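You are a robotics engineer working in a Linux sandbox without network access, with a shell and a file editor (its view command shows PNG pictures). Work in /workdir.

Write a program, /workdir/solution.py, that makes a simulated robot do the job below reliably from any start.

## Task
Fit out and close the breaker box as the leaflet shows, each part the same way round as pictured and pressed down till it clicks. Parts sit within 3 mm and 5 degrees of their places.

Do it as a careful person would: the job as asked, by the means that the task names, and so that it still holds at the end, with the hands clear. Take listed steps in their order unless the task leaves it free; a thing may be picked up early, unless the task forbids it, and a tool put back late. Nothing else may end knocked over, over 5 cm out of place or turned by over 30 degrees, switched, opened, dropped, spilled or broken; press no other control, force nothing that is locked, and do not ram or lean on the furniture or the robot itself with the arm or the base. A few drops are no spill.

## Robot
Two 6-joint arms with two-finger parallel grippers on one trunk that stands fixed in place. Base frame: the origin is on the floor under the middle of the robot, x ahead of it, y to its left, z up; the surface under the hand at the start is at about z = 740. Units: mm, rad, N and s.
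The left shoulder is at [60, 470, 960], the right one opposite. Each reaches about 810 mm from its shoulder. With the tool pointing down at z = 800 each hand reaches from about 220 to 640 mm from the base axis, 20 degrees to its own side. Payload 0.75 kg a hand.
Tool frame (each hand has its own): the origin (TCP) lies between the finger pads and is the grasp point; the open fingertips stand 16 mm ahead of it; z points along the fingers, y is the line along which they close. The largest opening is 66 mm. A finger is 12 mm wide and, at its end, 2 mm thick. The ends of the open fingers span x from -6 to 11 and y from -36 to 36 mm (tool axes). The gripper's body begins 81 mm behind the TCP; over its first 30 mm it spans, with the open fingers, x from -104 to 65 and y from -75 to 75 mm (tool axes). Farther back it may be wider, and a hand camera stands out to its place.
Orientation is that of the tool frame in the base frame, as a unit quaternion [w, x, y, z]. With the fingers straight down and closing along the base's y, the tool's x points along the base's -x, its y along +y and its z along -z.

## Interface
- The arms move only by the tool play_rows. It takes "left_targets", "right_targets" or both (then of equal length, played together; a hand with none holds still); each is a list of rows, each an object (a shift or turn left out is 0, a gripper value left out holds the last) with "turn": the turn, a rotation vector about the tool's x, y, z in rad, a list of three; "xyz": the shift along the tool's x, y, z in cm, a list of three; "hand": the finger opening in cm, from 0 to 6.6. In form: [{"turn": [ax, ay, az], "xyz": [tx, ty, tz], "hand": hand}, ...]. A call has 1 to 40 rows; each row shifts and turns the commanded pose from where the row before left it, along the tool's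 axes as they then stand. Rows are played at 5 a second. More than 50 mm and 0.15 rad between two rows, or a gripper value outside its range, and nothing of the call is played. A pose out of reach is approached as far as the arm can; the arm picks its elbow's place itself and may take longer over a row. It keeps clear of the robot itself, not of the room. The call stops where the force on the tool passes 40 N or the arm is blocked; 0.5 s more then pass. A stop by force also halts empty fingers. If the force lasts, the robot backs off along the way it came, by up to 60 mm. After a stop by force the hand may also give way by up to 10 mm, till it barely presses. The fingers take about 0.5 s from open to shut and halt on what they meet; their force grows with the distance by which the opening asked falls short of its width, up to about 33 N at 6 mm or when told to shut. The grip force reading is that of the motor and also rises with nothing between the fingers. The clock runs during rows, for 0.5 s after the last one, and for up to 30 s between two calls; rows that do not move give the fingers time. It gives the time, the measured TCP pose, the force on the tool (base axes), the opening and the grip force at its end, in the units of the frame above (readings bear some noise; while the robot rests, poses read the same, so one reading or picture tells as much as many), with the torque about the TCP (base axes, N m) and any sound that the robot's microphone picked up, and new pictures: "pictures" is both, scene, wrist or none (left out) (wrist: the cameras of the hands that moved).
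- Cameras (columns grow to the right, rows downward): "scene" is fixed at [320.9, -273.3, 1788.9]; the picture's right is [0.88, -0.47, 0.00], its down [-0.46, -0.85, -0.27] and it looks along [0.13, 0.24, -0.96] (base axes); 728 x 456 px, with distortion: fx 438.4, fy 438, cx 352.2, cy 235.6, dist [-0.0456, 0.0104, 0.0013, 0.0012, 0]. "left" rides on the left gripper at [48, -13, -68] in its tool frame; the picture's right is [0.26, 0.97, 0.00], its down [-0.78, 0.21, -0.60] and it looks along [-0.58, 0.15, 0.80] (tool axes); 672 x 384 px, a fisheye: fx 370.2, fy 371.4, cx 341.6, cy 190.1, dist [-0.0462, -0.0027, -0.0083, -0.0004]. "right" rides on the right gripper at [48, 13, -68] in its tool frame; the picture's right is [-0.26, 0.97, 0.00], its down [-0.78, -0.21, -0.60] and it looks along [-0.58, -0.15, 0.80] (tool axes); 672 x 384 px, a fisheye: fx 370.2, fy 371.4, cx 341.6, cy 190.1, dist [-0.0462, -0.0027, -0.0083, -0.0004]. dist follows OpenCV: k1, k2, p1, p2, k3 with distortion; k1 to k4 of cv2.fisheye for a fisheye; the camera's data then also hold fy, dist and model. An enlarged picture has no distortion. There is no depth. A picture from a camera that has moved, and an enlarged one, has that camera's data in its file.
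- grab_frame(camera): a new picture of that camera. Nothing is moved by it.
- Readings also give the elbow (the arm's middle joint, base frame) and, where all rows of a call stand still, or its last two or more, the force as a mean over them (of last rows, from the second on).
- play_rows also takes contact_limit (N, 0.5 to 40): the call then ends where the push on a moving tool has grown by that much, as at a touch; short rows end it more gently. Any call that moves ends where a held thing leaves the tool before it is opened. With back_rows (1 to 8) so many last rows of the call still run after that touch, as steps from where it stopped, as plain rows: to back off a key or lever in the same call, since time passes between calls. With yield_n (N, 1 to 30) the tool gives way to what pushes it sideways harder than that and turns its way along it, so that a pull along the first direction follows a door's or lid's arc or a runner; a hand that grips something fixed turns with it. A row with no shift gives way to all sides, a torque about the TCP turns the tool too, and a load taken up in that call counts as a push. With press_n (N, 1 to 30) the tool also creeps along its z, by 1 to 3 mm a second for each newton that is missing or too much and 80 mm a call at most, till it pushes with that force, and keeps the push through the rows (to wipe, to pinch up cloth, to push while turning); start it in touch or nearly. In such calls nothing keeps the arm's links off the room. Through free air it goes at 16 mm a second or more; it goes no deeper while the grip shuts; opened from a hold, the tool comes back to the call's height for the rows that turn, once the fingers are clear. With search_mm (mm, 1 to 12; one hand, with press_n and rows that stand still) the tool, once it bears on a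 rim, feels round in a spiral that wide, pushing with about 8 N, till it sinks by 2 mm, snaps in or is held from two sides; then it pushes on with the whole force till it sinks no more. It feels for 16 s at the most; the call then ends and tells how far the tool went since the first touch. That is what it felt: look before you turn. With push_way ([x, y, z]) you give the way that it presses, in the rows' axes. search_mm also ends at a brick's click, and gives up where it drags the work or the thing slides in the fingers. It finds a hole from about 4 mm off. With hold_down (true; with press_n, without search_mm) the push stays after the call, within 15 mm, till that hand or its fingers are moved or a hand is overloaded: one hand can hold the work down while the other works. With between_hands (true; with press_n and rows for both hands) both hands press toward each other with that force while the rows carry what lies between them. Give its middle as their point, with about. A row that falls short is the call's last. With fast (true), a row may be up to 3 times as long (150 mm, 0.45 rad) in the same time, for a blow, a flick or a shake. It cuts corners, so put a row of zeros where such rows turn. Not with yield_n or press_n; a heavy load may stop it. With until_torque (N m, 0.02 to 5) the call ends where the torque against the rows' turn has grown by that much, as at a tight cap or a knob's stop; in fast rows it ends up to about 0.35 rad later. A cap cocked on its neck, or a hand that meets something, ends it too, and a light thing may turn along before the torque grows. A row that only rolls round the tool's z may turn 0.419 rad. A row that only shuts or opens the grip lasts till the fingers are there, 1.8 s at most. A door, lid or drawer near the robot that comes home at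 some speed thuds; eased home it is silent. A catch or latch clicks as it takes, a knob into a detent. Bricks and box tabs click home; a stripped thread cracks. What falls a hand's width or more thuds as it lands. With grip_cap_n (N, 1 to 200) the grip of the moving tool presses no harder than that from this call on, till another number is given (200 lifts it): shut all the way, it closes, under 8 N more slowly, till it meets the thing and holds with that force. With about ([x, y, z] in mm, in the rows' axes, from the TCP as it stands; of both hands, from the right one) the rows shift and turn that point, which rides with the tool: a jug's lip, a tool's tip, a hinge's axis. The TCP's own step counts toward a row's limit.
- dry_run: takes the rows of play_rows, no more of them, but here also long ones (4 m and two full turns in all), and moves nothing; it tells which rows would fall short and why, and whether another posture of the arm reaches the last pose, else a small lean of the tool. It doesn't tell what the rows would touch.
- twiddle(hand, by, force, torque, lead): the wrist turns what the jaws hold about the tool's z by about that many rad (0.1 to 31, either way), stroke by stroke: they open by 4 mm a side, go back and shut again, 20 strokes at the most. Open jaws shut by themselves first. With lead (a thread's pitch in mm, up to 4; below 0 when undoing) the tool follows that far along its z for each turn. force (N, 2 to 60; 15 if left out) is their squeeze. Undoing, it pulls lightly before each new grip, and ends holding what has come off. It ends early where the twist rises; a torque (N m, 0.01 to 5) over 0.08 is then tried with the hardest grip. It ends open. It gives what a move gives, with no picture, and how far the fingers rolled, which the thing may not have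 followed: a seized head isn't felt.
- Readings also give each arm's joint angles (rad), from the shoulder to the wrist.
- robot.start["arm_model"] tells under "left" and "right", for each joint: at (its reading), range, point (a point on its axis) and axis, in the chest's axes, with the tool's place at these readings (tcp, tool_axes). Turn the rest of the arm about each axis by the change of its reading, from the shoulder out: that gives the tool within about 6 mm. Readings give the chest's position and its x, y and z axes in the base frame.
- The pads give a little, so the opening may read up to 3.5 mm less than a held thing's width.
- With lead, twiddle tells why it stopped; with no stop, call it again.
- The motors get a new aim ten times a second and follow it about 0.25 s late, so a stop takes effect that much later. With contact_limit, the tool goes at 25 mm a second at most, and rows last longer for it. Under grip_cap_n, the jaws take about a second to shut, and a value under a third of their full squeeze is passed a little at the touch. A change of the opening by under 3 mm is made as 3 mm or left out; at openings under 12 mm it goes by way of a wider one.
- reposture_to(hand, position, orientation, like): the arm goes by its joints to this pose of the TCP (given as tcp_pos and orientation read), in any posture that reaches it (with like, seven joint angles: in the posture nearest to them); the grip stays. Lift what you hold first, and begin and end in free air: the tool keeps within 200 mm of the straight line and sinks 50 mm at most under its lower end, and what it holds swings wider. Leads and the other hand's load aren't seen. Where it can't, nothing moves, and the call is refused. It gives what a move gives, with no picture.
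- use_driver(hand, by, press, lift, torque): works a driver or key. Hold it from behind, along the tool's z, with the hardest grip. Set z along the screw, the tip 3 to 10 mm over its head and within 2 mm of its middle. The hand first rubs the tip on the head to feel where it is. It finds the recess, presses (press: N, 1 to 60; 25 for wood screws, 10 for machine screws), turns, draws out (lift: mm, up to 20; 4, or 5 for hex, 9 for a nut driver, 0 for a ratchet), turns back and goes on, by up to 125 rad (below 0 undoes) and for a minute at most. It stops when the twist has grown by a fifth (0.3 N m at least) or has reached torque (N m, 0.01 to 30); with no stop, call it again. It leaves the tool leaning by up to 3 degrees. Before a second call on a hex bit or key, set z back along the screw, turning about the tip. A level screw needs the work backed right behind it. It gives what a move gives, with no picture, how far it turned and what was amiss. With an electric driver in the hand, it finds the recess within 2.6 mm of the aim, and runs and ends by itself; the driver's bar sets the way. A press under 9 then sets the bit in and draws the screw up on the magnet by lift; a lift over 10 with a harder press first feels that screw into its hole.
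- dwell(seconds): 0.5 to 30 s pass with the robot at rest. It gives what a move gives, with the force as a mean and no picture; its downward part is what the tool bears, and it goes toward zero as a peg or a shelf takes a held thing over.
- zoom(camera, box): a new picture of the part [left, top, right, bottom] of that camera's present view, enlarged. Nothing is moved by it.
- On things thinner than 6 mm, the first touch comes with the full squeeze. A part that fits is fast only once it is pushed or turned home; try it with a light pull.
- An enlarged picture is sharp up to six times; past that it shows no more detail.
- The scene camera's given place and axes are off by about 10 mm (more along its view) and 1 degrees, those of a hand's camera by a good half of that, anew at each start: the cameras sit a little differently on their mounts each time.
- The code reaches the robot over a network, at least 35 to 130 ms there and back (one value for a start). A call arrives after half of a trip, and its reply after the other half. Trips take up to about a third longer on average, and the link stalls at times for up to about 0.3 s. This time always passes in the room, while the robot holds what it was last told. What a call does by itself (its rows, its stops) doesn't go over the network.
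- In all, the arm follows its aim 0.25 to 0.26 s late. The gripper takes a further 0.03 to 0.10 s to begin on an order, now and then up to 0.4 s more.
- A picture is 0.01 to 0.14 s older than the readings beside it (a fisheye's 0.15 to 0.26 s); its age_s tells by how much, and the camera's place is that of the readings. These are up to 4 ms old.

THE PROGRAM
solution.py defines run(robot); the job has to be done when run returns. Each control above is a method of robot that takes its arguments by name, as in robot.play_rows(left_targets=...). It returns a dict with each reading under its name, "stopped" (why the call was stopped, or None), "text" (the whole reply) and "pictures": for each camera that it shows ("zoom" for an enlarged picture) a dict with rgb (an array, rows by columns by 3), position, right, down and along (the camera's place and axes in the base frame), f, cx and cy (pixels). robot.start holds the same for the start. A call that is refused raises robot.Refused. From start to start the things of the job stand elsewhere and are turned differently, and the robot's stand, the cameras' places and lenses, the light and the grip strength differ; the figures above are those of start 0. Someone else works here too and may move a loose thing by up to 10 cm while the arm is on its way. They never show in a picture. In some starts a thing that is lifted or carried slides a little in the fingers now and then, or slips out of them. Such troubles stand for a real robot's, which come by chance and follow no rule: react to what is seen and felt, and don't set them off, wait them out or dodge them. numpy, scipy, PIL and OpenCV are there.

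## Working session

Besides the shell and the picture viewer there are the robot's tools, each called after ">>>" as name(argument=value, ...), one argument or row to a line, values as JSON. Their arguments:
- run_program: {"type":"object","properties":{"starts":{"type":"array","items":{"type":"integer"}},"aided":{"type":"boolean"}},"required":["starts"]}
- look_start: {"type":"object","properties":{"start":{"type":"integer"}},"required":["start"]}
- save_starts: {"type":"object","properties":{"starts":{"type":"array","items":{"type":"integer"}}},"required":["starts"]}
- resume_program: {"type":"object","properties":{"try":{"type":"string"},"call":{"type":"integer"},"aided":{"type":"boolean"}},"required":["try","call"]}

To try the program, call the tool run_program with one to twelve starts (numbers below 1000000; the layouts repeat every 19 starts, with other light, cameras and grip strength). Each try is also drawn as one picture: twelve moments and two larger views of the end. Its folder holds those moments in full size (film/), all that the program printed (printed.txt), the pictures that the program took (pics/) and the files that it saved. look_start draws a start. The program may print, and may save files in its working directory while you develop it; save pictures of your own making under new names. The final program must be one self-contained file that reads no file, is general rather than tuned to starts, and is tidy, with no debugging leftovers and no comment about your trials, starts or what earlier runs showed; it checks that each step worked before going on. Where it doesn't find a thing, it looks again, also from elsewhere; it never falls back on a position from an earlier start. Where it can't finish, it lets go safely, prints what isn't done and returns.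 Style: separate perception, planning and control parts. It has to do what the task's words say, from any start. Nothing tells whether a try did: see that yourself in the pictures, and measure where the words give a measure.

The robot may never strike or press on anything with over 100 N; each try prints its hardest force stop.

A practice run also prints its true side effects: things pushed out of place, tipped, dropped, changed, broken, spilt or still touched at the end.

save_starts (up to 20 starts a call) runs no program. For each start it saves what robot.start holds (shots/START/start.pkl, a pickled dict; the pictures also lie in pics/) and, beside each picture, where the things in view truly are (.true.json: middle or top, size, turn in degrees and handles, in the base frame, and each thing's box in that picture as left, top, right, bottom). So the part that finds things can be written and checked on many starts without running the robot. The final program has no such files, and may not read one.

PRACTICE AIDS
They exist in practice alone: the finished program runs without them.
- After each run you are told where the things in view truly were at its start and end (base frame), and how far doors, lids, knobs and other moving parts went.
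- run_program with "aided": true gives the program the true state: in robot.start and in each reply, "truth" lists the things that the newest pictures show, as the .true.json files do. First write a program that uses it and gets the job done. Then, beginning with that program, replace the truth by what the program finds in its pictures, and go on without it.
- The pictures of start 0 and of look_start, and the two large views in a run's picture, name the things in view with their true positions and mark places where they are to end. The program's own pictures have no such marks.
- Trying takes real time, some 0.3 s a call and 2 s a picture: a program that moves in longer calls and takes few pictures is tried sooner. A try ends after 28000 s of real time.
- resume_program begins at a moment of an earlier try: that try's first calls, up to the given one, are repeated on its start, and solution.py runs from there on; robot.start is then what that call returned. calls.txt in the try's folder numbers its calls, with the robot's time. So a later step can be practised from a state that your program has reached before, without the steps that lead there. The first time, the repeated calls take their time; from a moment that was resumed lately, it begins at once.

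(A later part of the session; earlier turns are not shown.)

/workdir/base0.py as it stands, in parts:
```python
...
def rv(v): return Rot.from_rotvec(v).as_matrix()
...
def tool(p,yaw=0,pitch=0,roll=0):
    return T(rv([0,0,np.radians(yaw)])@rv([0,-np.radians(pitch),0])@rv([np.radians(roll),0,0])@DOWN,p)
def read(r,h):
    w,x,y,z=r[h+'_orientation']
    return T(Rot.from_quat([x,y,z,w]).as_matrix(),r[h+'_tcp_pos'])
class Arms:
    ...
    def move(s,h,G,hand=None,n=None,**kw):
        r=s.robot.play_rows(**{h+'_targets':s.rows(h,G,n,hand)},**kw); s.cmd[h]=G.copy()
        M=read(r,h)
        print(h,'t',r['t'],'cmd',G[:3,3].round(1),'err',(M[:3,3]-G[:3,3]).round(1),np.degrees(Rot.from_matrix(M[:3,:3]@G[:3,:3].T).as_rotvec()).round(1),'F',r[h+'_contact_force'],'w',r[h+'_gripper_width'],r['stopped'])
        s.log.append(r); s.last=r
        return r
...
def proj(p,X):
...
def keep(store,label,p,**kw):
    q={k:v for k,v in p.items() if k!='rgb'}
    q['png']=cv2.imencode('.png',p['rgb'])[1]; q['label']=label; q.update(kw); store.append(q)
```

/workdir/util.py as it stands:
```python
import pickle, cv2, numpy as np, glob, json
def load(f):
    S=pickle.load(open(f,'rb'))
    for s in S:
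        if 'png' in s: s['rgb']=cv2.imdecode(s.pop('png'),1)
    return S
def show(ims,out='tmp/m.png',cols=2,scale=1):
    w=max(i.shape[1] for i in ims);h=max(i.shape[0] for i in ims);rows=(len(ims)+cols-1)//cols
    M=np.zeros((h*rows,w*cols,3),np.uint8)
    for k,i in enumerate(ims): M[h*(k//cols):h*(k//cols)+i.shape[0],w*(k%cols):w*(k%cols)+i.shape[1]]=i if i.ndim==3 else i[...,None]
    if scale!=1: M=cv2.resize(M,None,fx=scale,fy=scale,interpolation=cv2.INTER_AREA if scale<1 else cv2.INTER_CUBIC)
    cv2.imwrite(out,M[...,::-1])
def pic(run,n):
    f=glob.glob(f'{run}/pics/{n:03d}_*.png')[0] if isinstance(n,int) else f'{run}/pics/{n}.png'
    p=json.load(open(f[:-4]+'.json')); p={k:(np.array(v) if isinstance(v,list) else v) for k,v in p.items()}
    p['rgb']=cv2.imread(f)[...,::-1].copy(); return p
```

View /workdir/tmp/m.png

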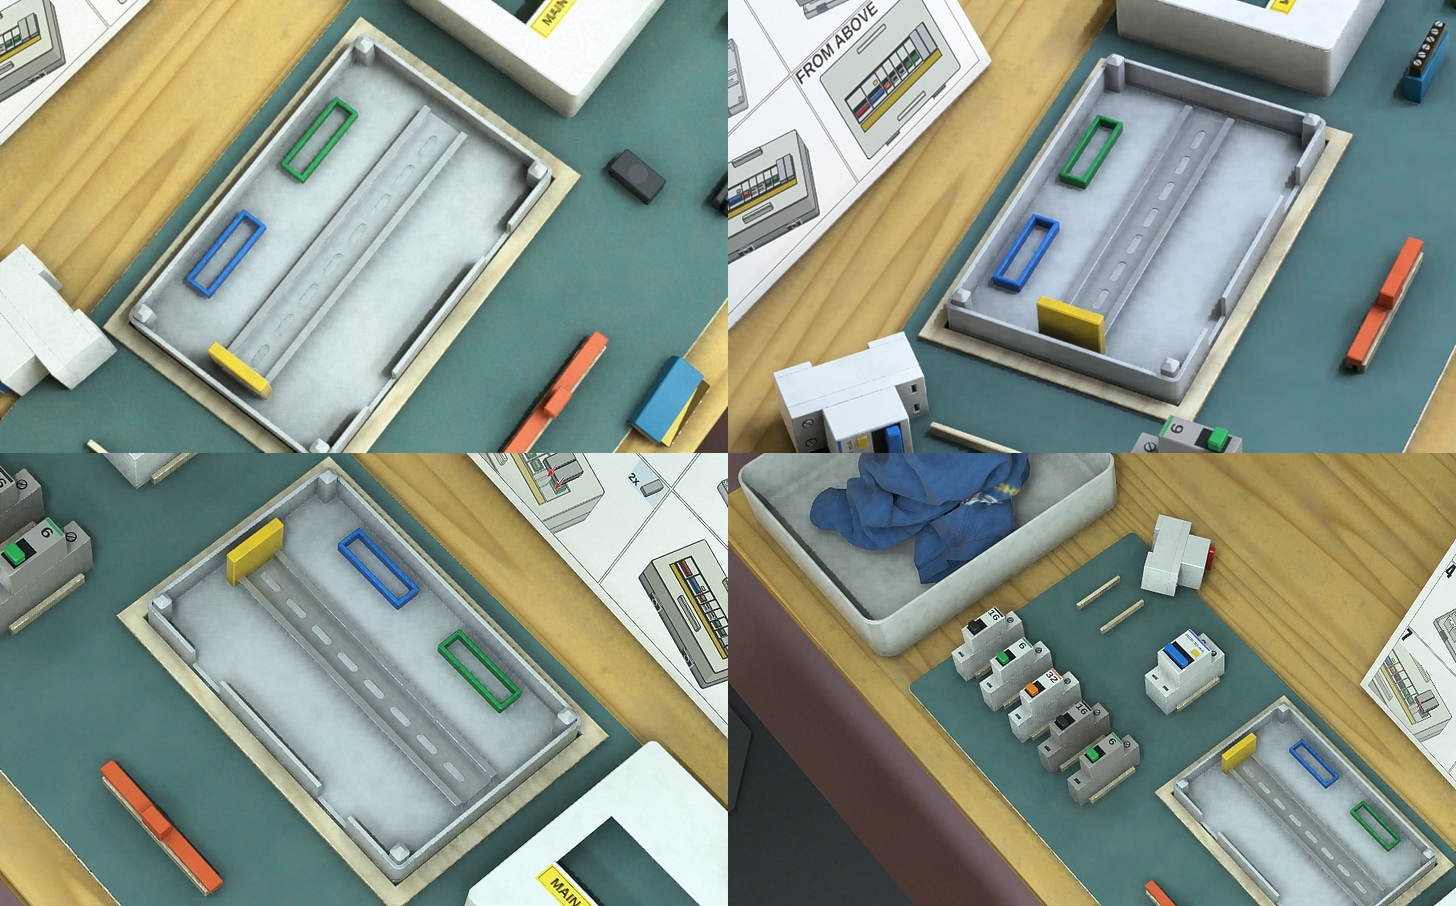

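View /workdir/tmp/m2.png

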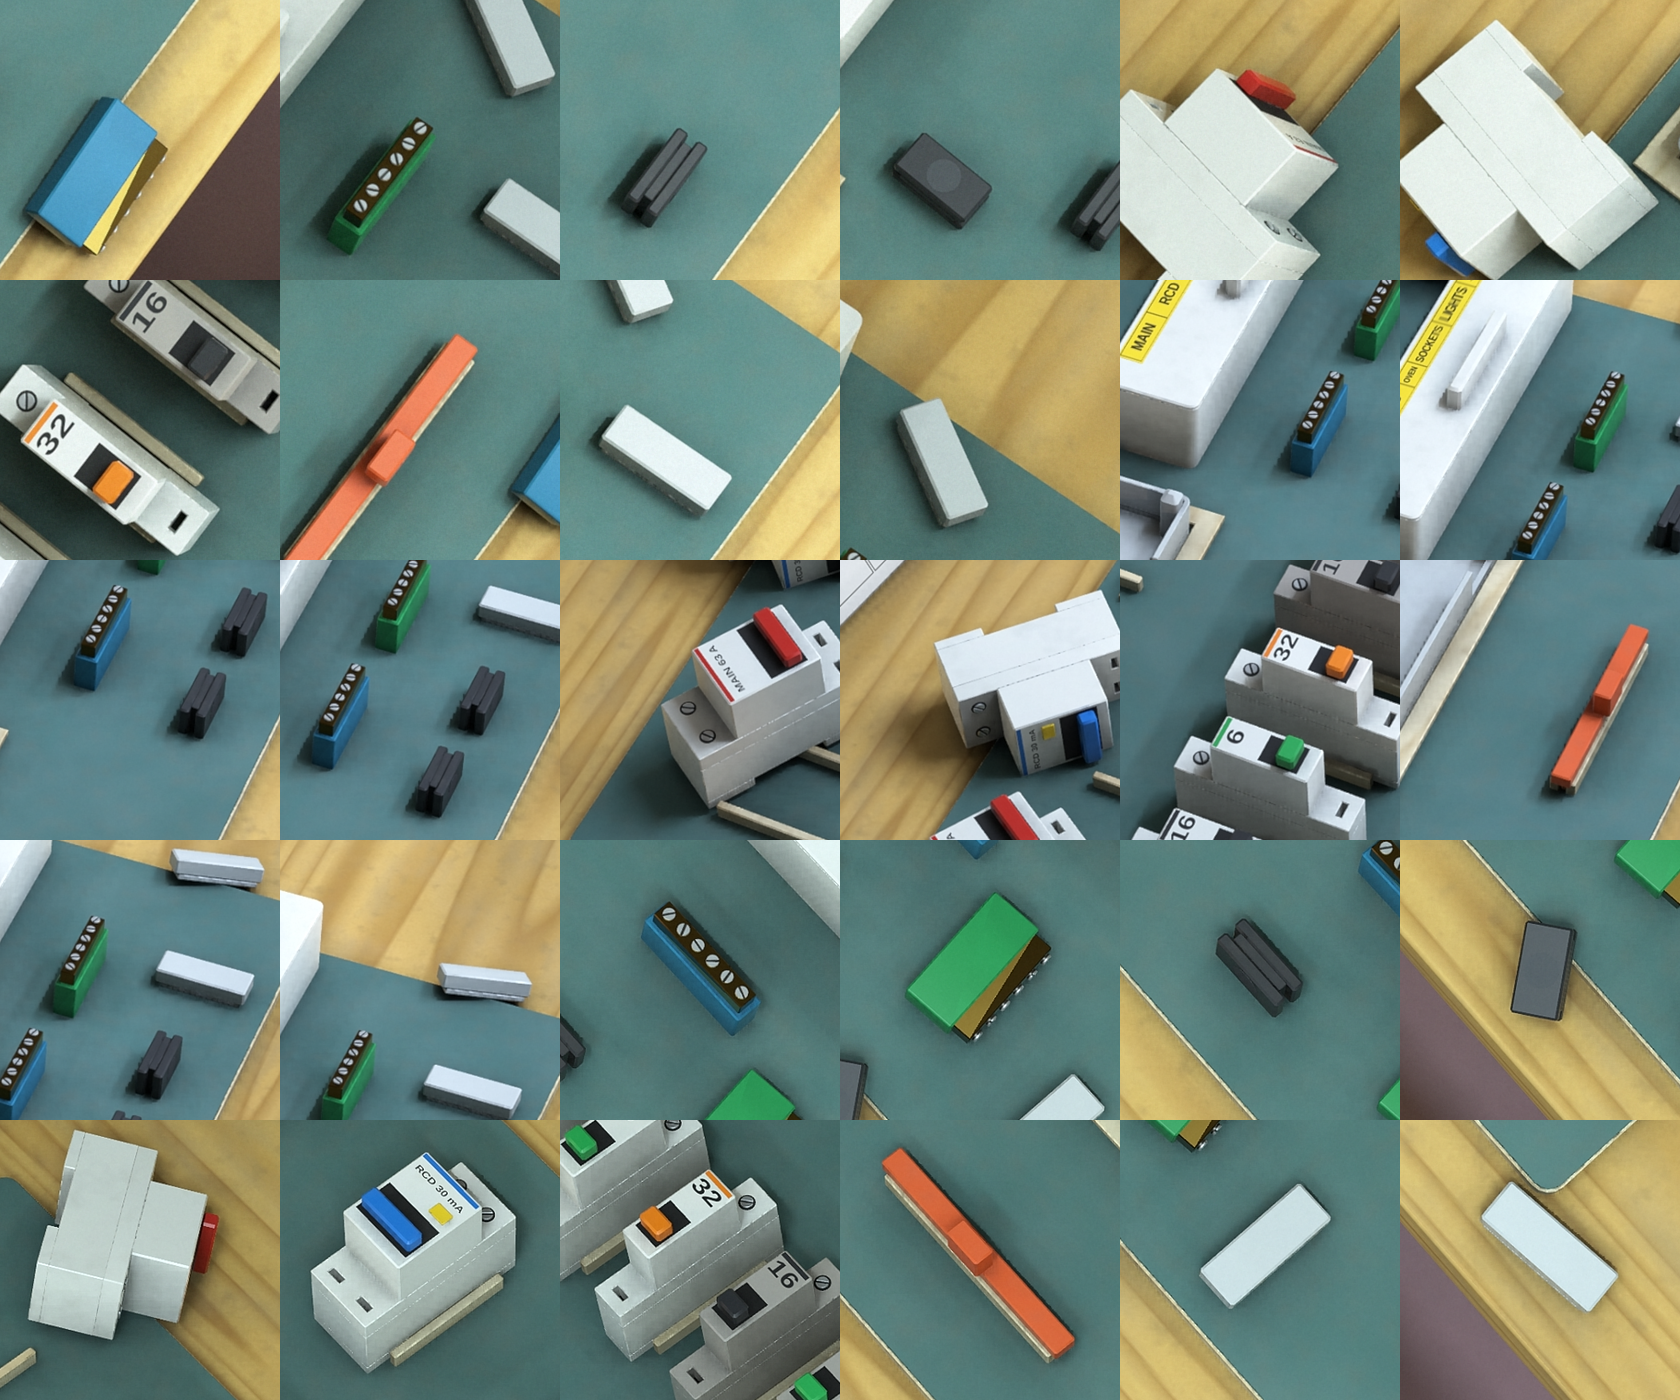

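```bash
cd /workdir; cat base0.py > solution.py; cat >> solution.py <<'EOF'
def run(robot):
    A=Arms(robot); S=[]
    def wz(h,P,w=60):
        p=robot.grab_frame(camera=h)['pictures'][h]; u,v=proj(p,P)[0]
        u=np.clip(u,w,672-w);v=np.clip(v,w,384-w)
        keep(S,h,robot.zoom(camera=h,box=[int(u-w),int(v-w),int(u+w),int(v+w)])['pictures']['zoom'])
    def tr():
        r=robot.grab_frame(camera='scene'); print([t for t in r['truth'] if 'box' in t['name']])
        r=robot.grab_frame(camera='left'); print([t for t in r['truth'] if 'box' in t['name']])
    A.move('left',tool([300,350,1000]))
    A.move('right',tool([290,-180,790],pitch=60)); wz('right',[318,-180,757],90)
    A.move('right',tool([318,-205,790],pitch=50,yaw=90)); wz('right',[318,-180,757],90)
    A.move('right',tool([318,-280,790],pitch=55,yaw=90)); wz('right',[318,-255,754],120)
    A.move('right',tool([280,-255,785],pitch=60)); wz('right',[318,-255,754],100)
    A.move('right',tool([300,-150,850]))
    A.move('right',tool([380,-190,810],pitch=50,yaw=90)); wz('right',[380,-135,763],100)
    A.move('right',tool([300,-150,900]))
    A.move('right',tool([300,-350,1000]))
    A.move('left',tool([450,188,830]),hand=30,pictures='wrist')
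    A.move('left',tool([450,188,778]),hand=30,pictures='wrist')
    A.move('left',tool([450,188,778]),hand=0,pictures='wrist'); tr()
    A.move('left',tool([430,188,778]),n=6); tr()
    A.move('left',tool([450,188,778]),n=6)
    A.move('left',tool([450,188,800]),n=6); tr()
    A.move('left',tool([450,188,830]),n=6); tr()
    pickle.dump(S,open('survey.pkl','wb'))
EOF
```

```text
(no output)
```

>>> run_program(
  starts=[6],
  aided=true,
)

```text
start 6: the program ran to its end; ended at 28 s after 34 calls; force stops 0; side effects: dist base is still touched; picture: runs/006_start6/film.png
truly, at the start (base frame, mm): neutral bar middle [380.0, -135.0, 763.0], turned -90.0 degrees; earth bar middle [380.0, -230.0, 763.0], turned -90.0 degrees; cable entry middle [318.0, -115.0, 757.0], turned -90.0 degrees; cable entry middle [318.0, -180.0, 757.0], turned -90.0 degrees; red-lever main switch middle [515.0, 415.0, 783.0], turned -90.0 degrees; blue-lever safety switch middle [578.0, 324.0, 766.0], turned -8.0 degrees; orange-lever breaker middle [375.0, 350.0, 783.0], turned -90.0 degrees; black-lever breaker middle [375.0, 450.0, 783.0], turned -90.0 degrees; black-lever breaker middle [375.0, 300.0, 783.0], turned -90.0 degrees; green-lever breaker middle [375.0, 400.0, 783.0], turned -90.0 degrees; green-lever breaker middle [375.0, 250.0, 783.0], turned -90.0 degrees; comb busbar middle [328.0, 70.0, 763.0], turned -90.0 degrees; front cover middle [510.0, -210.0, 778.0], turned -90.0 degrees; blanking plate middle [318.0, -255.0, 754.0], turned -90.0 degrees; blanking plate middle [306.0, -337.0, 754.0], turned -123.0 degrees; breaker box board middle [440.0, 70.0, 748.0], turned -90.0 degrees
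truly, at the end (base frame, mm): neutral bar middle [380.0, -135.0, 763.0], turned -90.0 degrees; earth bar middle [380.0, -230.0, 763.0], turned -90.0 degrees; cable entry middle [318.0, -115.0, 757.0], turned -90.0 degrees; cable entry middle [318.0, -180.0, 757.0], turned -90.0 degrees; red-lever main switch middle [515.0, 415.0, 783.0], turned -90.0 degrees; blue-lever safety switch middle [578.0, 324.0, 766.0], turned -9.0 degrees; orange-lever breaker middle [375.0, 350.0, 783.0], turned -90.0 degrees; black-lever breaker middle [375.0, 450.0, 783.0], turned -90.0 degrees; black-lever breaker middle [375.0, 300.0, 783.0], turned -90.0 degrees; green-lever breaker middle [375.0, 400.0, 783.0], turned -90.0 degrees; green-lever breaker middle [375.0, 250.0, 783.0], turned -90.0 degrees; comb busbar middle [328.0, 70.0, 763.0], turned -90.0 degrees; front cover middle [510.0, -210.0, 778.0], turned -90.0 degrees; blanking plate middle [318.0, -255.0, 754.0], turned -90.0 degrees; blanking plate middle [306.0, -337.0, 754.0], turned -123.0 degrees; breaker box base middle [492.0, 77.0, 784.0], turned -89.0 degrees
[ -0.4  -3.7 -41.4] F [2.5, 3.3, 4.7] w 66.0 None
right t 9.2 cmd [ 280. -255.  785.] err [14.5 48.7 16. ] [-4.8  2.2 48.1] F [4.4, 1.8, 5.3] w 66.0 None
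right t 11.3 cmd [ 300. -150.  850.] err [-37.2 -27.5 -35.2] [  8.7 -29.7  48.1] F [1.2, 1.2, -2.8] w 66.0 None
right t 12.8 cmd [ 380. -190.  810.] err [-103.1   29.2   16.5] [-14.8  -2.8 -28. ] F [1.4, 2.3, 4.3] w 66.0 None
right t 14.4 cmd [ 300. -150.  900.] err [-27.7 -12.3 -76.6] [ 11.7 -33.4  57.4] F [-1.5, -1.8, -0.1] w 66.0 None
right t 15.6 cmd [ 300. -350. 1000.] err [  -5.8  168.6 -161.1] [ 12.4 -33.9  57. ] F [3.7, 8.1, -4.1] w 66.0 None
left t 18.0 cmd [450. 188. 830.] err [-1.   2.1  1.6] [-0.1  0.1  0.1] F [-9.6, 8.0, -0.4] w 30.0 None
left t 19.0 cmd [450. 188. 778.] err [ 3.3 -1.1  5.3] [-0.3 -0.1  0.1] F [0.7, -0.9, 3.7] w 30.0 None
left t 20.0 cmd [450. 188. 778.] err [4.8 4.4 3.3] [0.1 0.3 1.9] F [-3.0, 4.4, 8.1] w 2.8 None
[{'name': 'breaker box board', 'centre': [440.0, 70.0, 748.0], 'size': [820.0, 320.0, 16.0], 'yaw': -90.0, 'tilt': 0, 'foot_top_z': [740.0, 756.0]}]
[{'name': 'breaker box board', 'centre': [440.0, 70.0, 748.0], 'size': [820.0, 320.0, 16.0], 'yaw': -90.0, 'tilt': 0, 'foot_top_z': [740.0, 756.0]}]
left t 22.1 cmd [430. 188. 778.] err [21.9  5.8  4.2] [-1.1 -1.7  2.9] F [26.4, -13.2, 0.3] w 2.8 None
[{'name': 'breaker box board', 'centre': [440.0, 70.0, 748.0], 'size': [820.0, 320.0, 16.0], 'yaw': -90.0, 'tilt': 0, 'foot_top_z': [740.0, 756.0]}]
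[{'name': 'breaker box board', 'centre': [440.0, 70.0, 748.0], 'size': [820.0, 320.0, 16.0], 'yaw': -90.0, 'tilt': 0, 'foot_top_z': [740.0, 756.0]}]
left t 24.1 cmd [450. 188. 778.] err [2.3 4.8 3.5] [0.  0.  2.4] F [-9.7, 8.9, 2.7] w 2.8 None
left t 25.9 cmd [450. 188. 800.] err [  1.    5.9 -11.3] [0.6 1.  2.4] F [4.0, -1.6, -8.2] w 2.8 None
[{'name': 'breaker box base', 'centre': [494.0, 73.0, 771.0], 'size': [240.0, 156.0, 38.0], 'yaw': -90.0, 'tilt': 2, 'foot_top_z': [748.0, 793.0]}]
[{'name': 'breaker box base', 'centre': [494.0, 73.0, 771.0], 'size': [240.0, 156.0, 38.0], 'yaw': -89.0, 'tilt': 2, 'foot_top_z': [748.0, 793.0]}]
left t 28.0 cmd [450. 188. 830.] err [ -1.3   7.6 -15.5] [1.3 1.8 2.5] F [2.5, -0.8, -10.1] w 3.0 None
[{'name': 'breaker box base', 'centre': [492.0, 77.0, 784.0], 'size': [240.0, 156.0, 38.0], 'yaw': -89.0, 'tilt': 8, 'foot_top_z': [748.0, 819.0]}]
[{'name': 'breaker box base', 'centre': [492.0, 77.0, 784.0], 'size': [240.0, 156.0, 38.0], 'yaw': -89.0, 'tilt': 8, 'foot_top_z': [748.0, 819.0]}]
```

```bash
cd /workdir; head -6 runs/006_start6/printed.txt; python3 - <<'EOF'
from util import *
S=load('runs/006_start6/survey.pkl')
show([s['rgb'][::-1,::-1] for s in S[:4]],cols=2,scale=0.9)
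EOF
```

```text
left t 1.8 cmd [ 300.  350. 1000.] err [ 0.6 -0.9  0.3] [0.1 0.5 0.2] F [7.2, -4.3, 2.2] w 66.0 None
right t 4.3 cmd [ 290. -180.  790.] err [4.9 6.  9.3] [ 1.1  1.3 -0.5] F [0.9, 1.7, 2.6] w 66.0 None
right t 6.8 cmd [ 318. -205.  790.] err [-9.7 18.   5.5] [  2.2  -4.  -41.4] F [1.7, 4.8, -11.0] w 66.0 None
right t 8.1 cmd [ 318. -280.  790.] err [-23.6  73.8  10.8] [ -0.4  -3.7 -41.4] F [2.5, 3.3, 4.7] w 66.0 None
right t 9.2 cmd [ 280. -255.  785.] err [14.5 48.7 16. ] [-4.8  2.2 48.1] F [4.4, 1.8, 5.3] w 66.0 None
right t 11.3 cmd [ 300. -150.  850.] err [-37.2 -27.5 -35.2] [  8.7 -29.7  48.1] F [1.2, 1.2, -2.8] w 66.0 None
```

View /workdir/tmp/m.png

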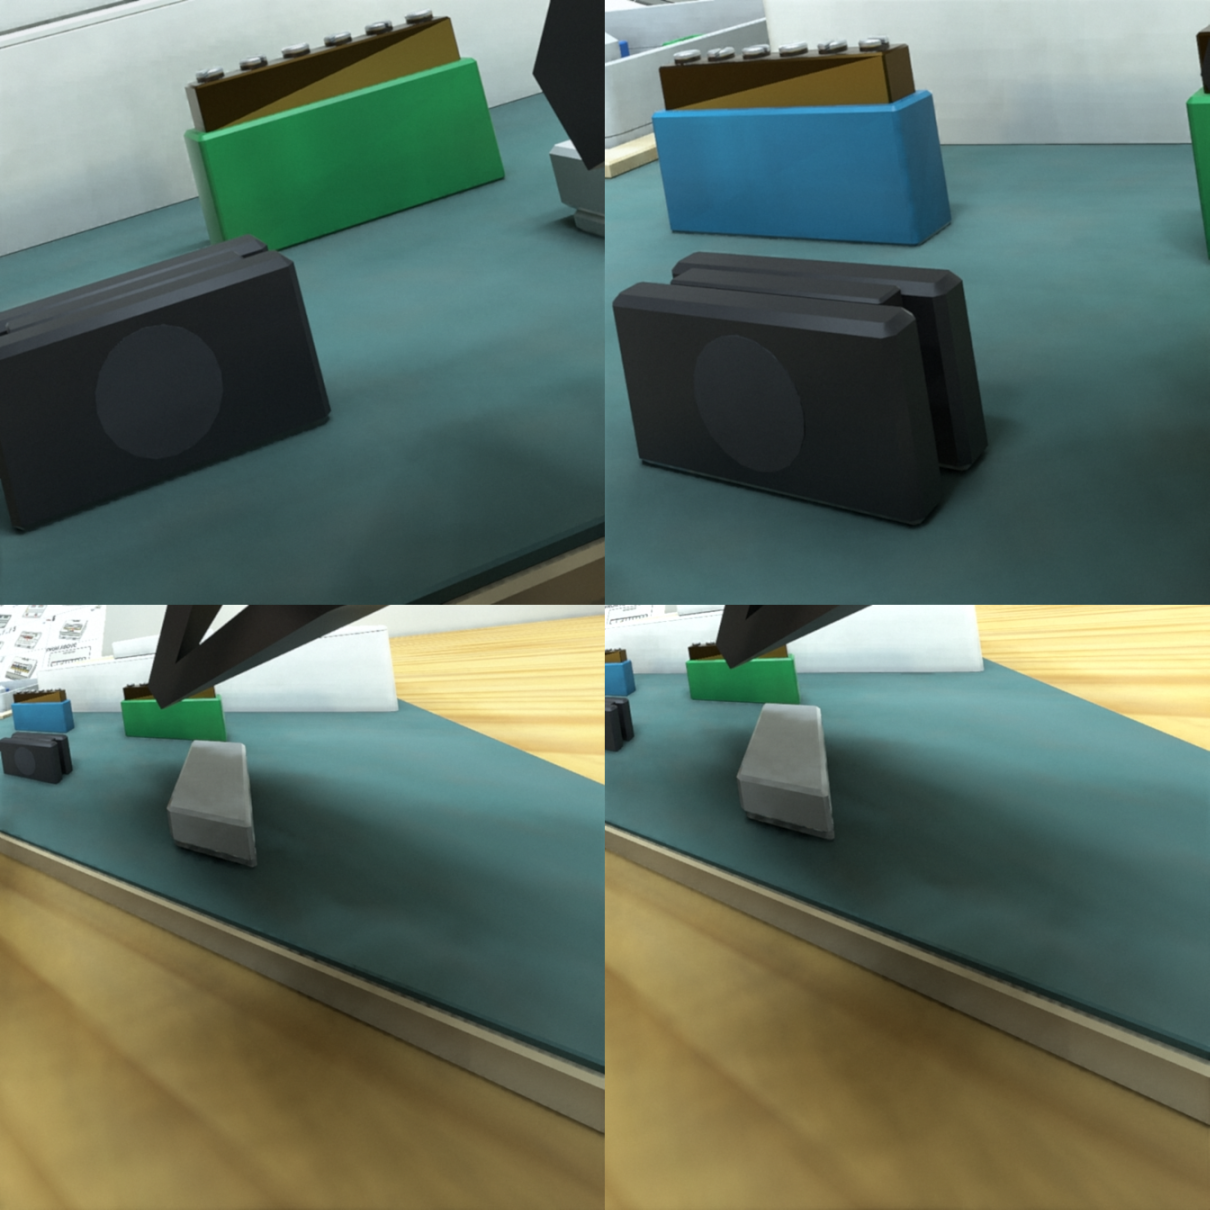

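```bash
cd /workdir
python3 - <<'EOF'
from util import *
from base0 import proj
ims=[]
for s in (3,15):
    S=load(f'runs/005_start{s}/survey.pkl')
    b=np.array([t for t in S[0]['truth'] if t['name']=='breaker box board'][0]['centre'])+[55,0,0]
    k=4
    v,u=np.mgrid[0:200*k,0:300*k]
    P=np.stack([b[0]+100-v/k,b[1]+150-u/k,0*u+756],-1).reshape(-1,3)
    uv=proj(S[4],P).reshape(*u.shape,2).astype(np.float32)
    im=cv2.remap(S[4]['rgb'],uv[...,0],uv[...,1],cv2.INTER_CUBIC)
    ims.append(im)
show(ims,cols=1)
EOF
```

```text
(no output)
```

View /workdir/tmp/m.png

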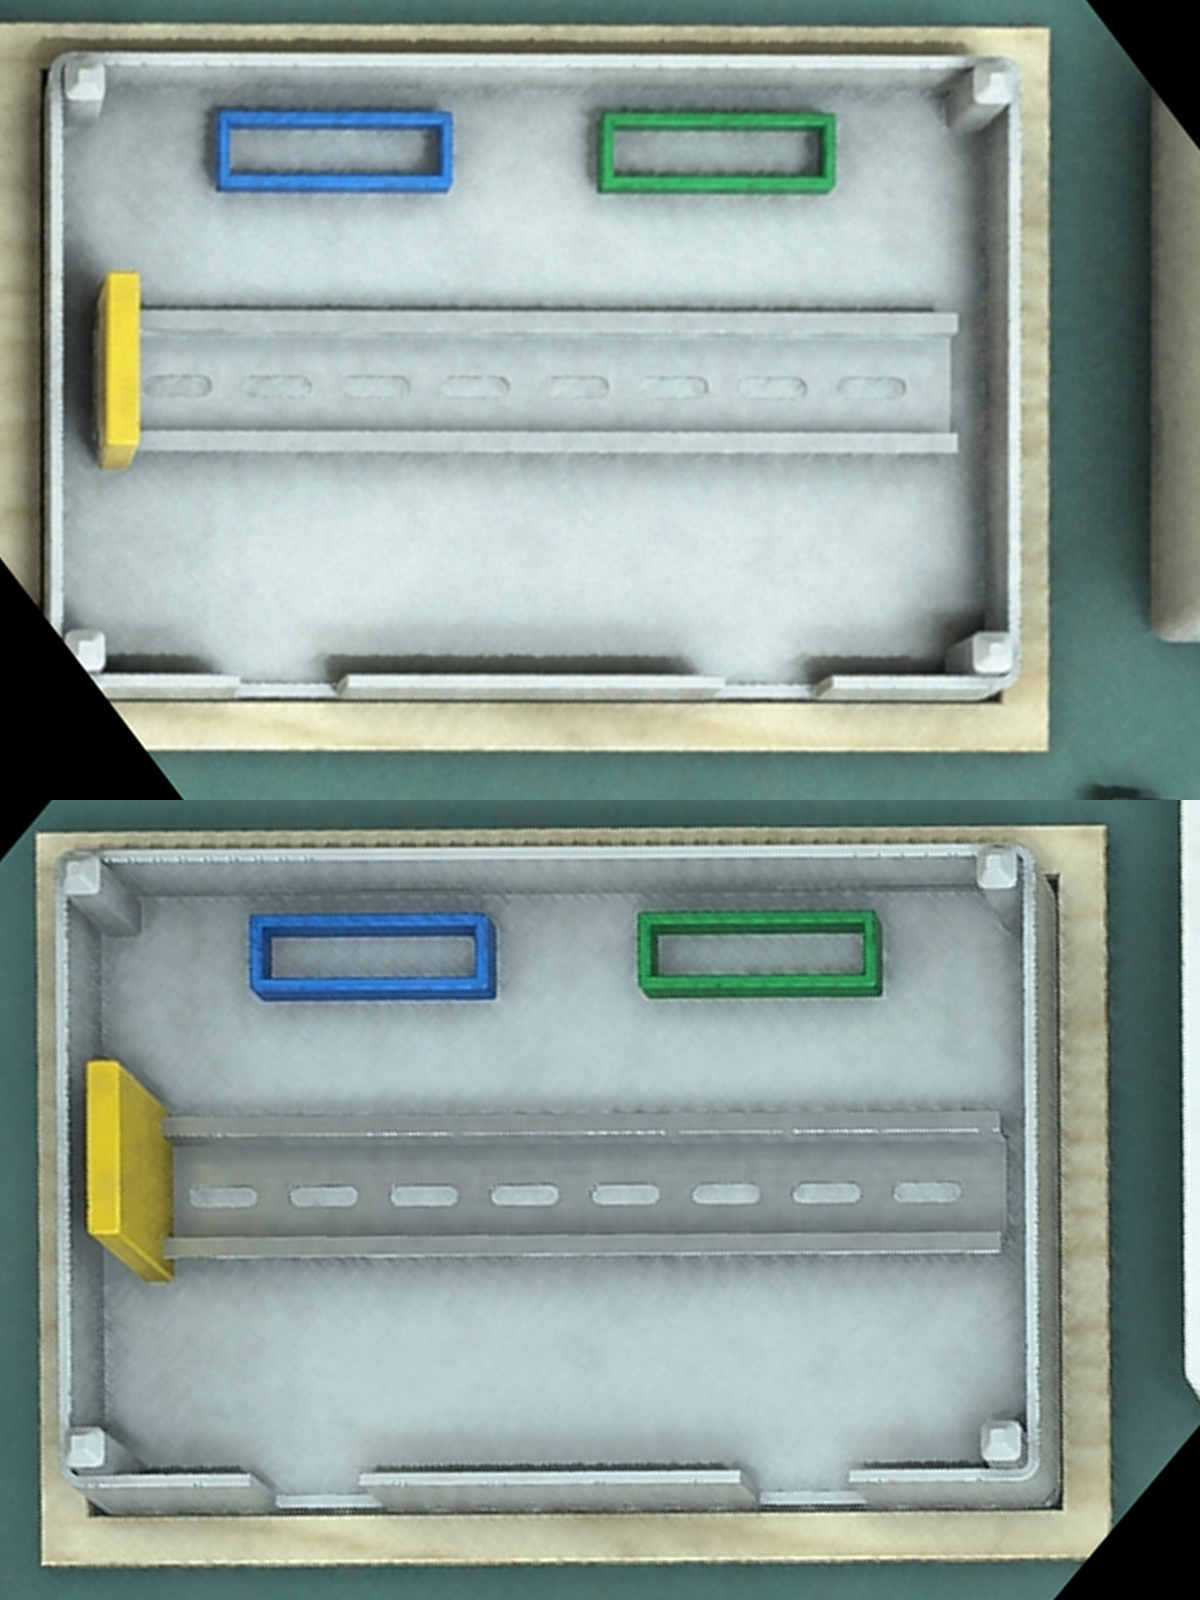

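```bash
cd /workdir; mkdir -p src; cat > src/a_geometry.py <<'EOF'
"""Fits out and closes the breaker box.

Sections: geometry, models, kinematics, perception, planning, control, the job.
Lengths are in mm.  Unless said otherwise, poses are 4x4 matrices in the board's frame:
origin in the middle of its top, x away from the robot, y to the left, z up.
"""
import itertools

import cv2
import numpy as np
from scipy.spatial.transform import Rotation

# ======================================================================================
# Geometry
# ======================================================================================

DEG = np.pi / 180
X, Y, Z = np.eye(3)


def unit(v):
    v = np.asarray(v, float)
    return v / (np.linalg.norm(v, axis=-1, keepdims=True) + 1e-12)


def skew(v):
    return np.array([[0, -v[2], v[1]], [v[2], 0, -v[0]], [-v[1], v[0], 0]], float)


def rot(vector):
    """Rotation matrix of a rotation vector."""
    return cv2.Rodrigues(np.asarray(vector, float))[0]


def rotvec(matrix):
    return Rotation.from_matrix(matrix[:3, :3]).as_rotvec()


def pose(position=(0, 0, 0), rotation=None):
    result = np.eye(4)
    result[:3, 3] = position
    if rotation is not None:
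        result[:3, :3] = rotation
    return result


def inv(a):
    return pose(-a[:3, :3].T @ a[:3, 3], a[:3, :3].T)


def apply(a, points):
    return np.asarray(points, float) @ a[:3, :3].T + a[:3, 3]


def shifted(a, offset):
    return pose(a[:3, 3] + offset, a[:3, :3])


def nudged(a, step):
    """The pose moved by (shift, rotation vector), both in its own axes."""
    return a @ pose(step[:3], rot(step[3:]))


def difference(a, b):
    """The step for which nudged(a, step) is b."""
    d = inv(a) @ b
    return np.concatenate([d[:3, 3], rotvec(d)])


def apart(a, b):
    """Distance and angle between two poses."""
    d = difference(a, b)
    return np.linalg.norm(d[:3]), np.linalg.norm(d[3:])


def between(a, b, share):
    return nudged(a, difference(a, b) * share)


def adjoint(a):
    """Carries a small step given in the frame a into the frame in which a is given."""
    result = np.zeros((6, 6))
    result[:3, :3] = result[3:, 3:] = a[:3, :3]
    result[:3, 3:] = skew(a[:3, 3]) @ a[:3, :3]
    return result


def spread(shift, turn):
    """Covariance of a step from its standard deviations (mm, degrees; one or three each)."""
    return np.diag(np.concatenate([np.ones(3) * shift, np.ones(3) * turn * DEG]) ** 2)

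EOF
cat > src/c_kinematics.py <<'EOF'

# ======================================================================================
# Kinematics
# ======================================================================================

class Chain:
    """The nominal arm in the robot's base frame: waist, shoulder, elbow and a spherical wrist."""

    USED = [0, 1, 3, 4, 5, 6]

    def __init__(self, model, chest):
        at = np.array(model['at'])[self.USED]
        self.limits = np.array(model['range'])[self.USED]
        points = apply(chest, np.array(model['point'])[self.USED])
        axes = np.array(model['axis'])[self.USED] @ chest[:3, :3].T
        tcp = apply(chest, model['tcp'])
        self.shoulder = points[1]
        upper, fore = points[2] - points[1], points[4] - points[2]
        self.upper, self.fore = np.linalg.norm(upper), np.linalg.norm(fore)
        self.hand = np.linalg.norm(tcp - points[4])
        self.sign = np.sign(axes[0][2])
        ahead = np.array([np.cos(at[0]), self.sign * np.sin(at[0]), 0])
        self.crank = np.arctan2(upper @ ahead, upper[2]) - at[1]

    def frames(self, q):
        """Tool pose, and a point on and the direction of each joint's axis."""
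        waist = rot(Z * self.sign * q[0])
        side = waist[:, 1]
        elbow = self.shoulder + self.upper * (waist @ rot(Y * (q[1] + self.crank)))[:, 2]
        fore = waist @ rot(Y * (q[1] + q[2])) @ rot(Z * self.sign * q[3])
        wrist = elbow + self.fore * fore[:, 2]
        tool = fore @ rot(Y * q[4]) @ rot(Z * self.sign * q[5])
        points = np.array([self.shoulder, self.shoulder, elbow, wrist, wrist, wrist])
        axes = np.array([self.sign * Z, side, side, self.sign * fore[:, 2], fore[:, 1],
                         self.sign * tool[:, 2]])
        return pose(wrist + self.hand * tool[:, 2], tool), points, axes

    def forward(self, q):
        return self.frames(q)[0]

    def solve(self, tools):
        """Joint angles (elbow up, wrist bent down) and wrist distances for an array of poses."""
        turn = tools[..., :3, :3]
        wrist = tools[..., :3, 3] - self.hand * turn[..., 2] - self.shoulder
        reach = np.linalg.norm(wrist, axis=-1)
        bearing = np.arctan2(wrist[..., 1], wrist[..., 0])
        bend = np.arccos(np.clip((reach ** 2 - self.upper ** 2 - self.fore ** 2)
                                 / (2 * self.upper * self.fore), -1, 1))
        lean = (np.arccos(wrist[..., 2] / reach)
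                - np.arctan2(self.fore * np.sin(bend), self.upper + self.fore * np.cos(bend)))
        c, s, cp, sp = np.cos(bearing), np.sin(bearing), np.cos(lean + bend), np.sin(lean + bend)
        fore = np.stack([np.stack([c * cp, s * cp, -sp], -1), np.stack([-s, c, 0 * c], -1),
                         np.stack([c * sp, s * sp, cp], -1)], -2)
        rest = fore @ turn
        q = np.stack([self.sign * bearing, lean - self.crank, bend + self.crank,
                      self.sign * np.arctan2(rest[..., 1, 2], rest[..., 0, 2]),
                      np.arccos(np.clip(rest[..., 2, 2], -1, 1)),
                      self.sign * np.arctan2(rest[..., 2, 1], -rest[..., 2, 0])], -1)
        return q, reach

EOF
cat src/a_geometry.py src/c_kinematics.py > tmp/k.py; cat >> tmp/k.py <<'EOF'
import pickle
for s in (0,5):
  d=pickle.load(open(f'shots/{s}/start.pkl','rb'))
  for h in('left','right'):
    c=Chain(d['arm_model'][h],pose(d['chest position']))
    q=np.array(d[h+'_joint angles'])[c.USED]
    T=c.forward(q); print(c.upper,c.fore,c.hand,c.crank,T[:3,3].round(1),d[h+'_tcp_pos'],Rotation.from_matrix(T[:3,:3]).as_quat().round(3),d[h+'_orientation'],c.solve(T)[0].round(3)-q)
T=c=Chain(d['arm_model']['left'],pose(d['chest position'])).forward([0.909, 0.761, 1.354, -0.84, 0.754, 1.457]); print(T[:3,3],Rotation.from_matrix(T[:3,:3]).as_quat().round(3))
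EOF
python3 tmp/k.py
```

```text
305.8115432746121 300.0629767232206 199.7330969068472 0.1959096880627208 [ 282.6   57.2 1076.2] [282.7, 57.1, 1076.2] [ 0.003  1.     0.008 -0.005] [-0.004, 0.003, 1.0, 0.008] [0. 0. 0. 0. 0. 0.]
305.8629431624564 299.9653813359135 199.7220819038296 0.1958457729015586 [ 322.1 -143.1 1052.1] [322.4, -143.1, 1052.0] [ 0.001  1.    -0.005 -0.006] [-0.005, 0.002, 1.0, -0.005] [0. 0. 0. 0. 0. 0.]
305.90805808281675 299.90538508002817 199.72896635190403 0.19610804449876953 [ 265.8  114.4 1068.2] [266.2, 114.5, 1067.7] [ 0.002  1.     0.008 -0.003] [-0.003, 0.002, 1.0, 0.008] [0. 0. 0. 0. 0. 0.]
305.8843899253441 299.9977333247703 199.73066865156167 0.19577078469462955 [ 336.7 -104.5 1030.7] [336.9, -104.2, 1030.4] [-0.002  1.    -0.007 -0.005] [-0.005, -0.002, 1.0, -0.007] [ 0.  0.  0. -0.  0.  0.]
[499.19643414  71.7695541  827.44058348] [0.002 0.94  0.005 0.34 ]
```

```bash
cd /workdir; cat base0.py > solution.py; cat >> solution.py <<'EOF'
import sys
def run(robot):
    out=sys.stdout; sys.stdout=open('log.txt','w')
    A=Arms(robot); S=[]
    A.move('right',tool([300,-450,1000]))
    def st(r,G,tag=''):
        M=read(r,'left'); print(tag,r['t'],(M[:3,3]-G[:3,3]).round(1),np.degrees(Rot.from_matrix(M[:3,:3]@G[:3,:3].T).as_rotvec()).round(1),r['left_contact_force'])
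    G=tool([500,40,850],pitch=35)
    A.move('left',G)
    for i in range(3): st(robot.dwell(seconds=1),G,'dwell')
    for i in range(4): st(robot.play_rows(left_targets=[{'xyz':[0,0,0]}]),G,'zero1')
    for i in range(2): st(robot.play_rows(left_targets=[{'xyz':[0,0,0]}]*8),G,'zero8')
    for d in ([1,0,0],[1,0,0],[-1,0,0],[0,1,0],[0,-2,0],[0,0,1],[0,0,-1],[0,0,-3],[3,0,0],[0,0,-10],[0,0,10]):
        G=G.copy(); G[:3,3]+=d; print(d); A.move('left',G)
        for i in range(2): st(robot.play_rows(left_targets=[{'xyz':[0,0,0]}]),G,'  zero1')
    print('slow descents')
    for n in (2,10):
      for d in (-20,20):
        G=G.copy(); G[2,3]+=d; A.move('left',G,n=n)
    print('dither')
    for amp in (3,6):
      for k in range(3):
        G=G.copy(); G[:3,3]+=np.random.randn(3)*10; A.move('left',G)
        pts=[np.zeros(3)]+[amp*(1-i/10)*np.array([np.cos(i*2.1),np.sin(i*2.1),(-1)**i*0.7]) for i in range(11)]
        st(robot.play_rows(left_targets=[{'xyz':list((b-a)/10)} for a,b in zip(pts,pts[1:])]),G,'dither')
    print('back',robot.play_rows(left_targets=[{'xyz':[0,0,0]}])['text'])
    sc=robot.start['pictures']['scene']
    def z(label,w=75):
        M=read(A.last,'left'); u,v=proj(sc,M[:3,3]-50*M[:3,2])[0]; w*=1.6; h=w*456/728
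        keep(S,label,robot.zoom(camera='scene',box=[int(u-w),int(v-h),int(u+w),int(v+h)])['pictures']['zoom'],M=M)
    G=tool([450,100,1000],yaw=-45,pitch=80); A.move('left',G,hand=66); z('top')
    A.move('left',G,hand=0); z('top')
    A.move('left',G@T(rv([0,0,1.57])),hand=30); z('side')
    A.move('left',G@T(rv([0,0,3.0])),hand=30); z('under')
    pickle.dump(S,open('survey.pkl','wb'))
    sys.stdout.flush()
EOF
```

```text
(no output)
```

>>> run_program(
  starts=[3],
)

```text
start 3: the program ran to its end; ended at 82 s after 69 calls; force stops 0; side effects: none; picture: runs/007_start3/film.png
truly, at the start (base frame, mm): neutral bar middle [321.0, -77.0, 750.0], turned -88.0 degrees; earth bar middle [430.0, -330.0, 763.0], turned -90.0 degrees; cable entry middle [368.0, -215.0, 757.0], turned -90.0 degrees; cable entry middle [424.0, -183.0, 755.0], turned 176.0 degrees; red-lever main switch middle [660.0, 320.0, 764.0], turned 0.0 degrees; blue-lever safety switch middle [667.0, 135.0, 763.0], turned 0.0 degrees; orange-lever breaker middle [425.0, 250.0, 783.0], turned -90.0 degrees; black-lever breaker middle [425.0, 350.0, 783.0], turned -90.0 degrees; black-lever breaker middle [425.0, 200.0, 783.0], turned -90.0 degrees; green-lever breaker middle [425.0, 300.0, 783.0], turned -90.0 degrees; green-lever breaker middle [425.0, 150.0, 783.0], turned -90.0 degrees; comb busbar middle [378.0, -30.0, 763.0], turned -90.0 degrees; front cover middle [560.0, -310.0, 778.0], turned -90.0 degrees; blanking plate middle [368.0, -355.0, 754.0], turned -90.0 degrees; blanking plate middle [428.0, -417.0, 754.0], turned -123.0 degrees; breaker box board middle [490.0, -30.0, 748.0], turned -90.0 degrees
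truly, at the end (base frame, mm): neutral bar middle [321.0, -77.0, 750.0], turned -88.0 degrees; earth bar middle [430.0, -330.0, 763.0], turned -90.0 degrees; cable entry middle [368.0, -215.0, 757.0], turned -90.0 degrees; cable entry middle [424.0, -183.0, 755.0], turned 176.0 degrees; red-lever main switch middle [660.0, 320.0, 764.0], turned 0.0 degrees; blue-lever safety switch middle [667.0, 135.0, 763.0], turned 0.0 degrees; orange-lever breaker middle [425.0, 250.0, 783.0], turned -90.0 degrees; black-lever breaker middle [425.0, 350.0, 783.0], turned -90.0 degrees; black-lever breaker middle [425.0, 200.0, 783.0], turned -90.0 degrees; green-lever breaker middle [425.0, 300.0, 783.0], turned -90.0 degrees; green-lever breaker middle [425.0, 150.0, 783.0], turned -90.0 degrees; comb busbar middle [378.0, -30.0, 763.0], turned -90.0 degrees; front cover middle [560.0, -310.0, 778.0], turned -90.0 degrees; blanking plate middle [368.0, -355.0, 754.0], turned -90.0 degrees; blanking plate middle [428.0, -417.0, 754.0], turned -123.0 degrees; breaker box board middle [490.0, -30.0, 748.0], turned -90.0 degrees
```

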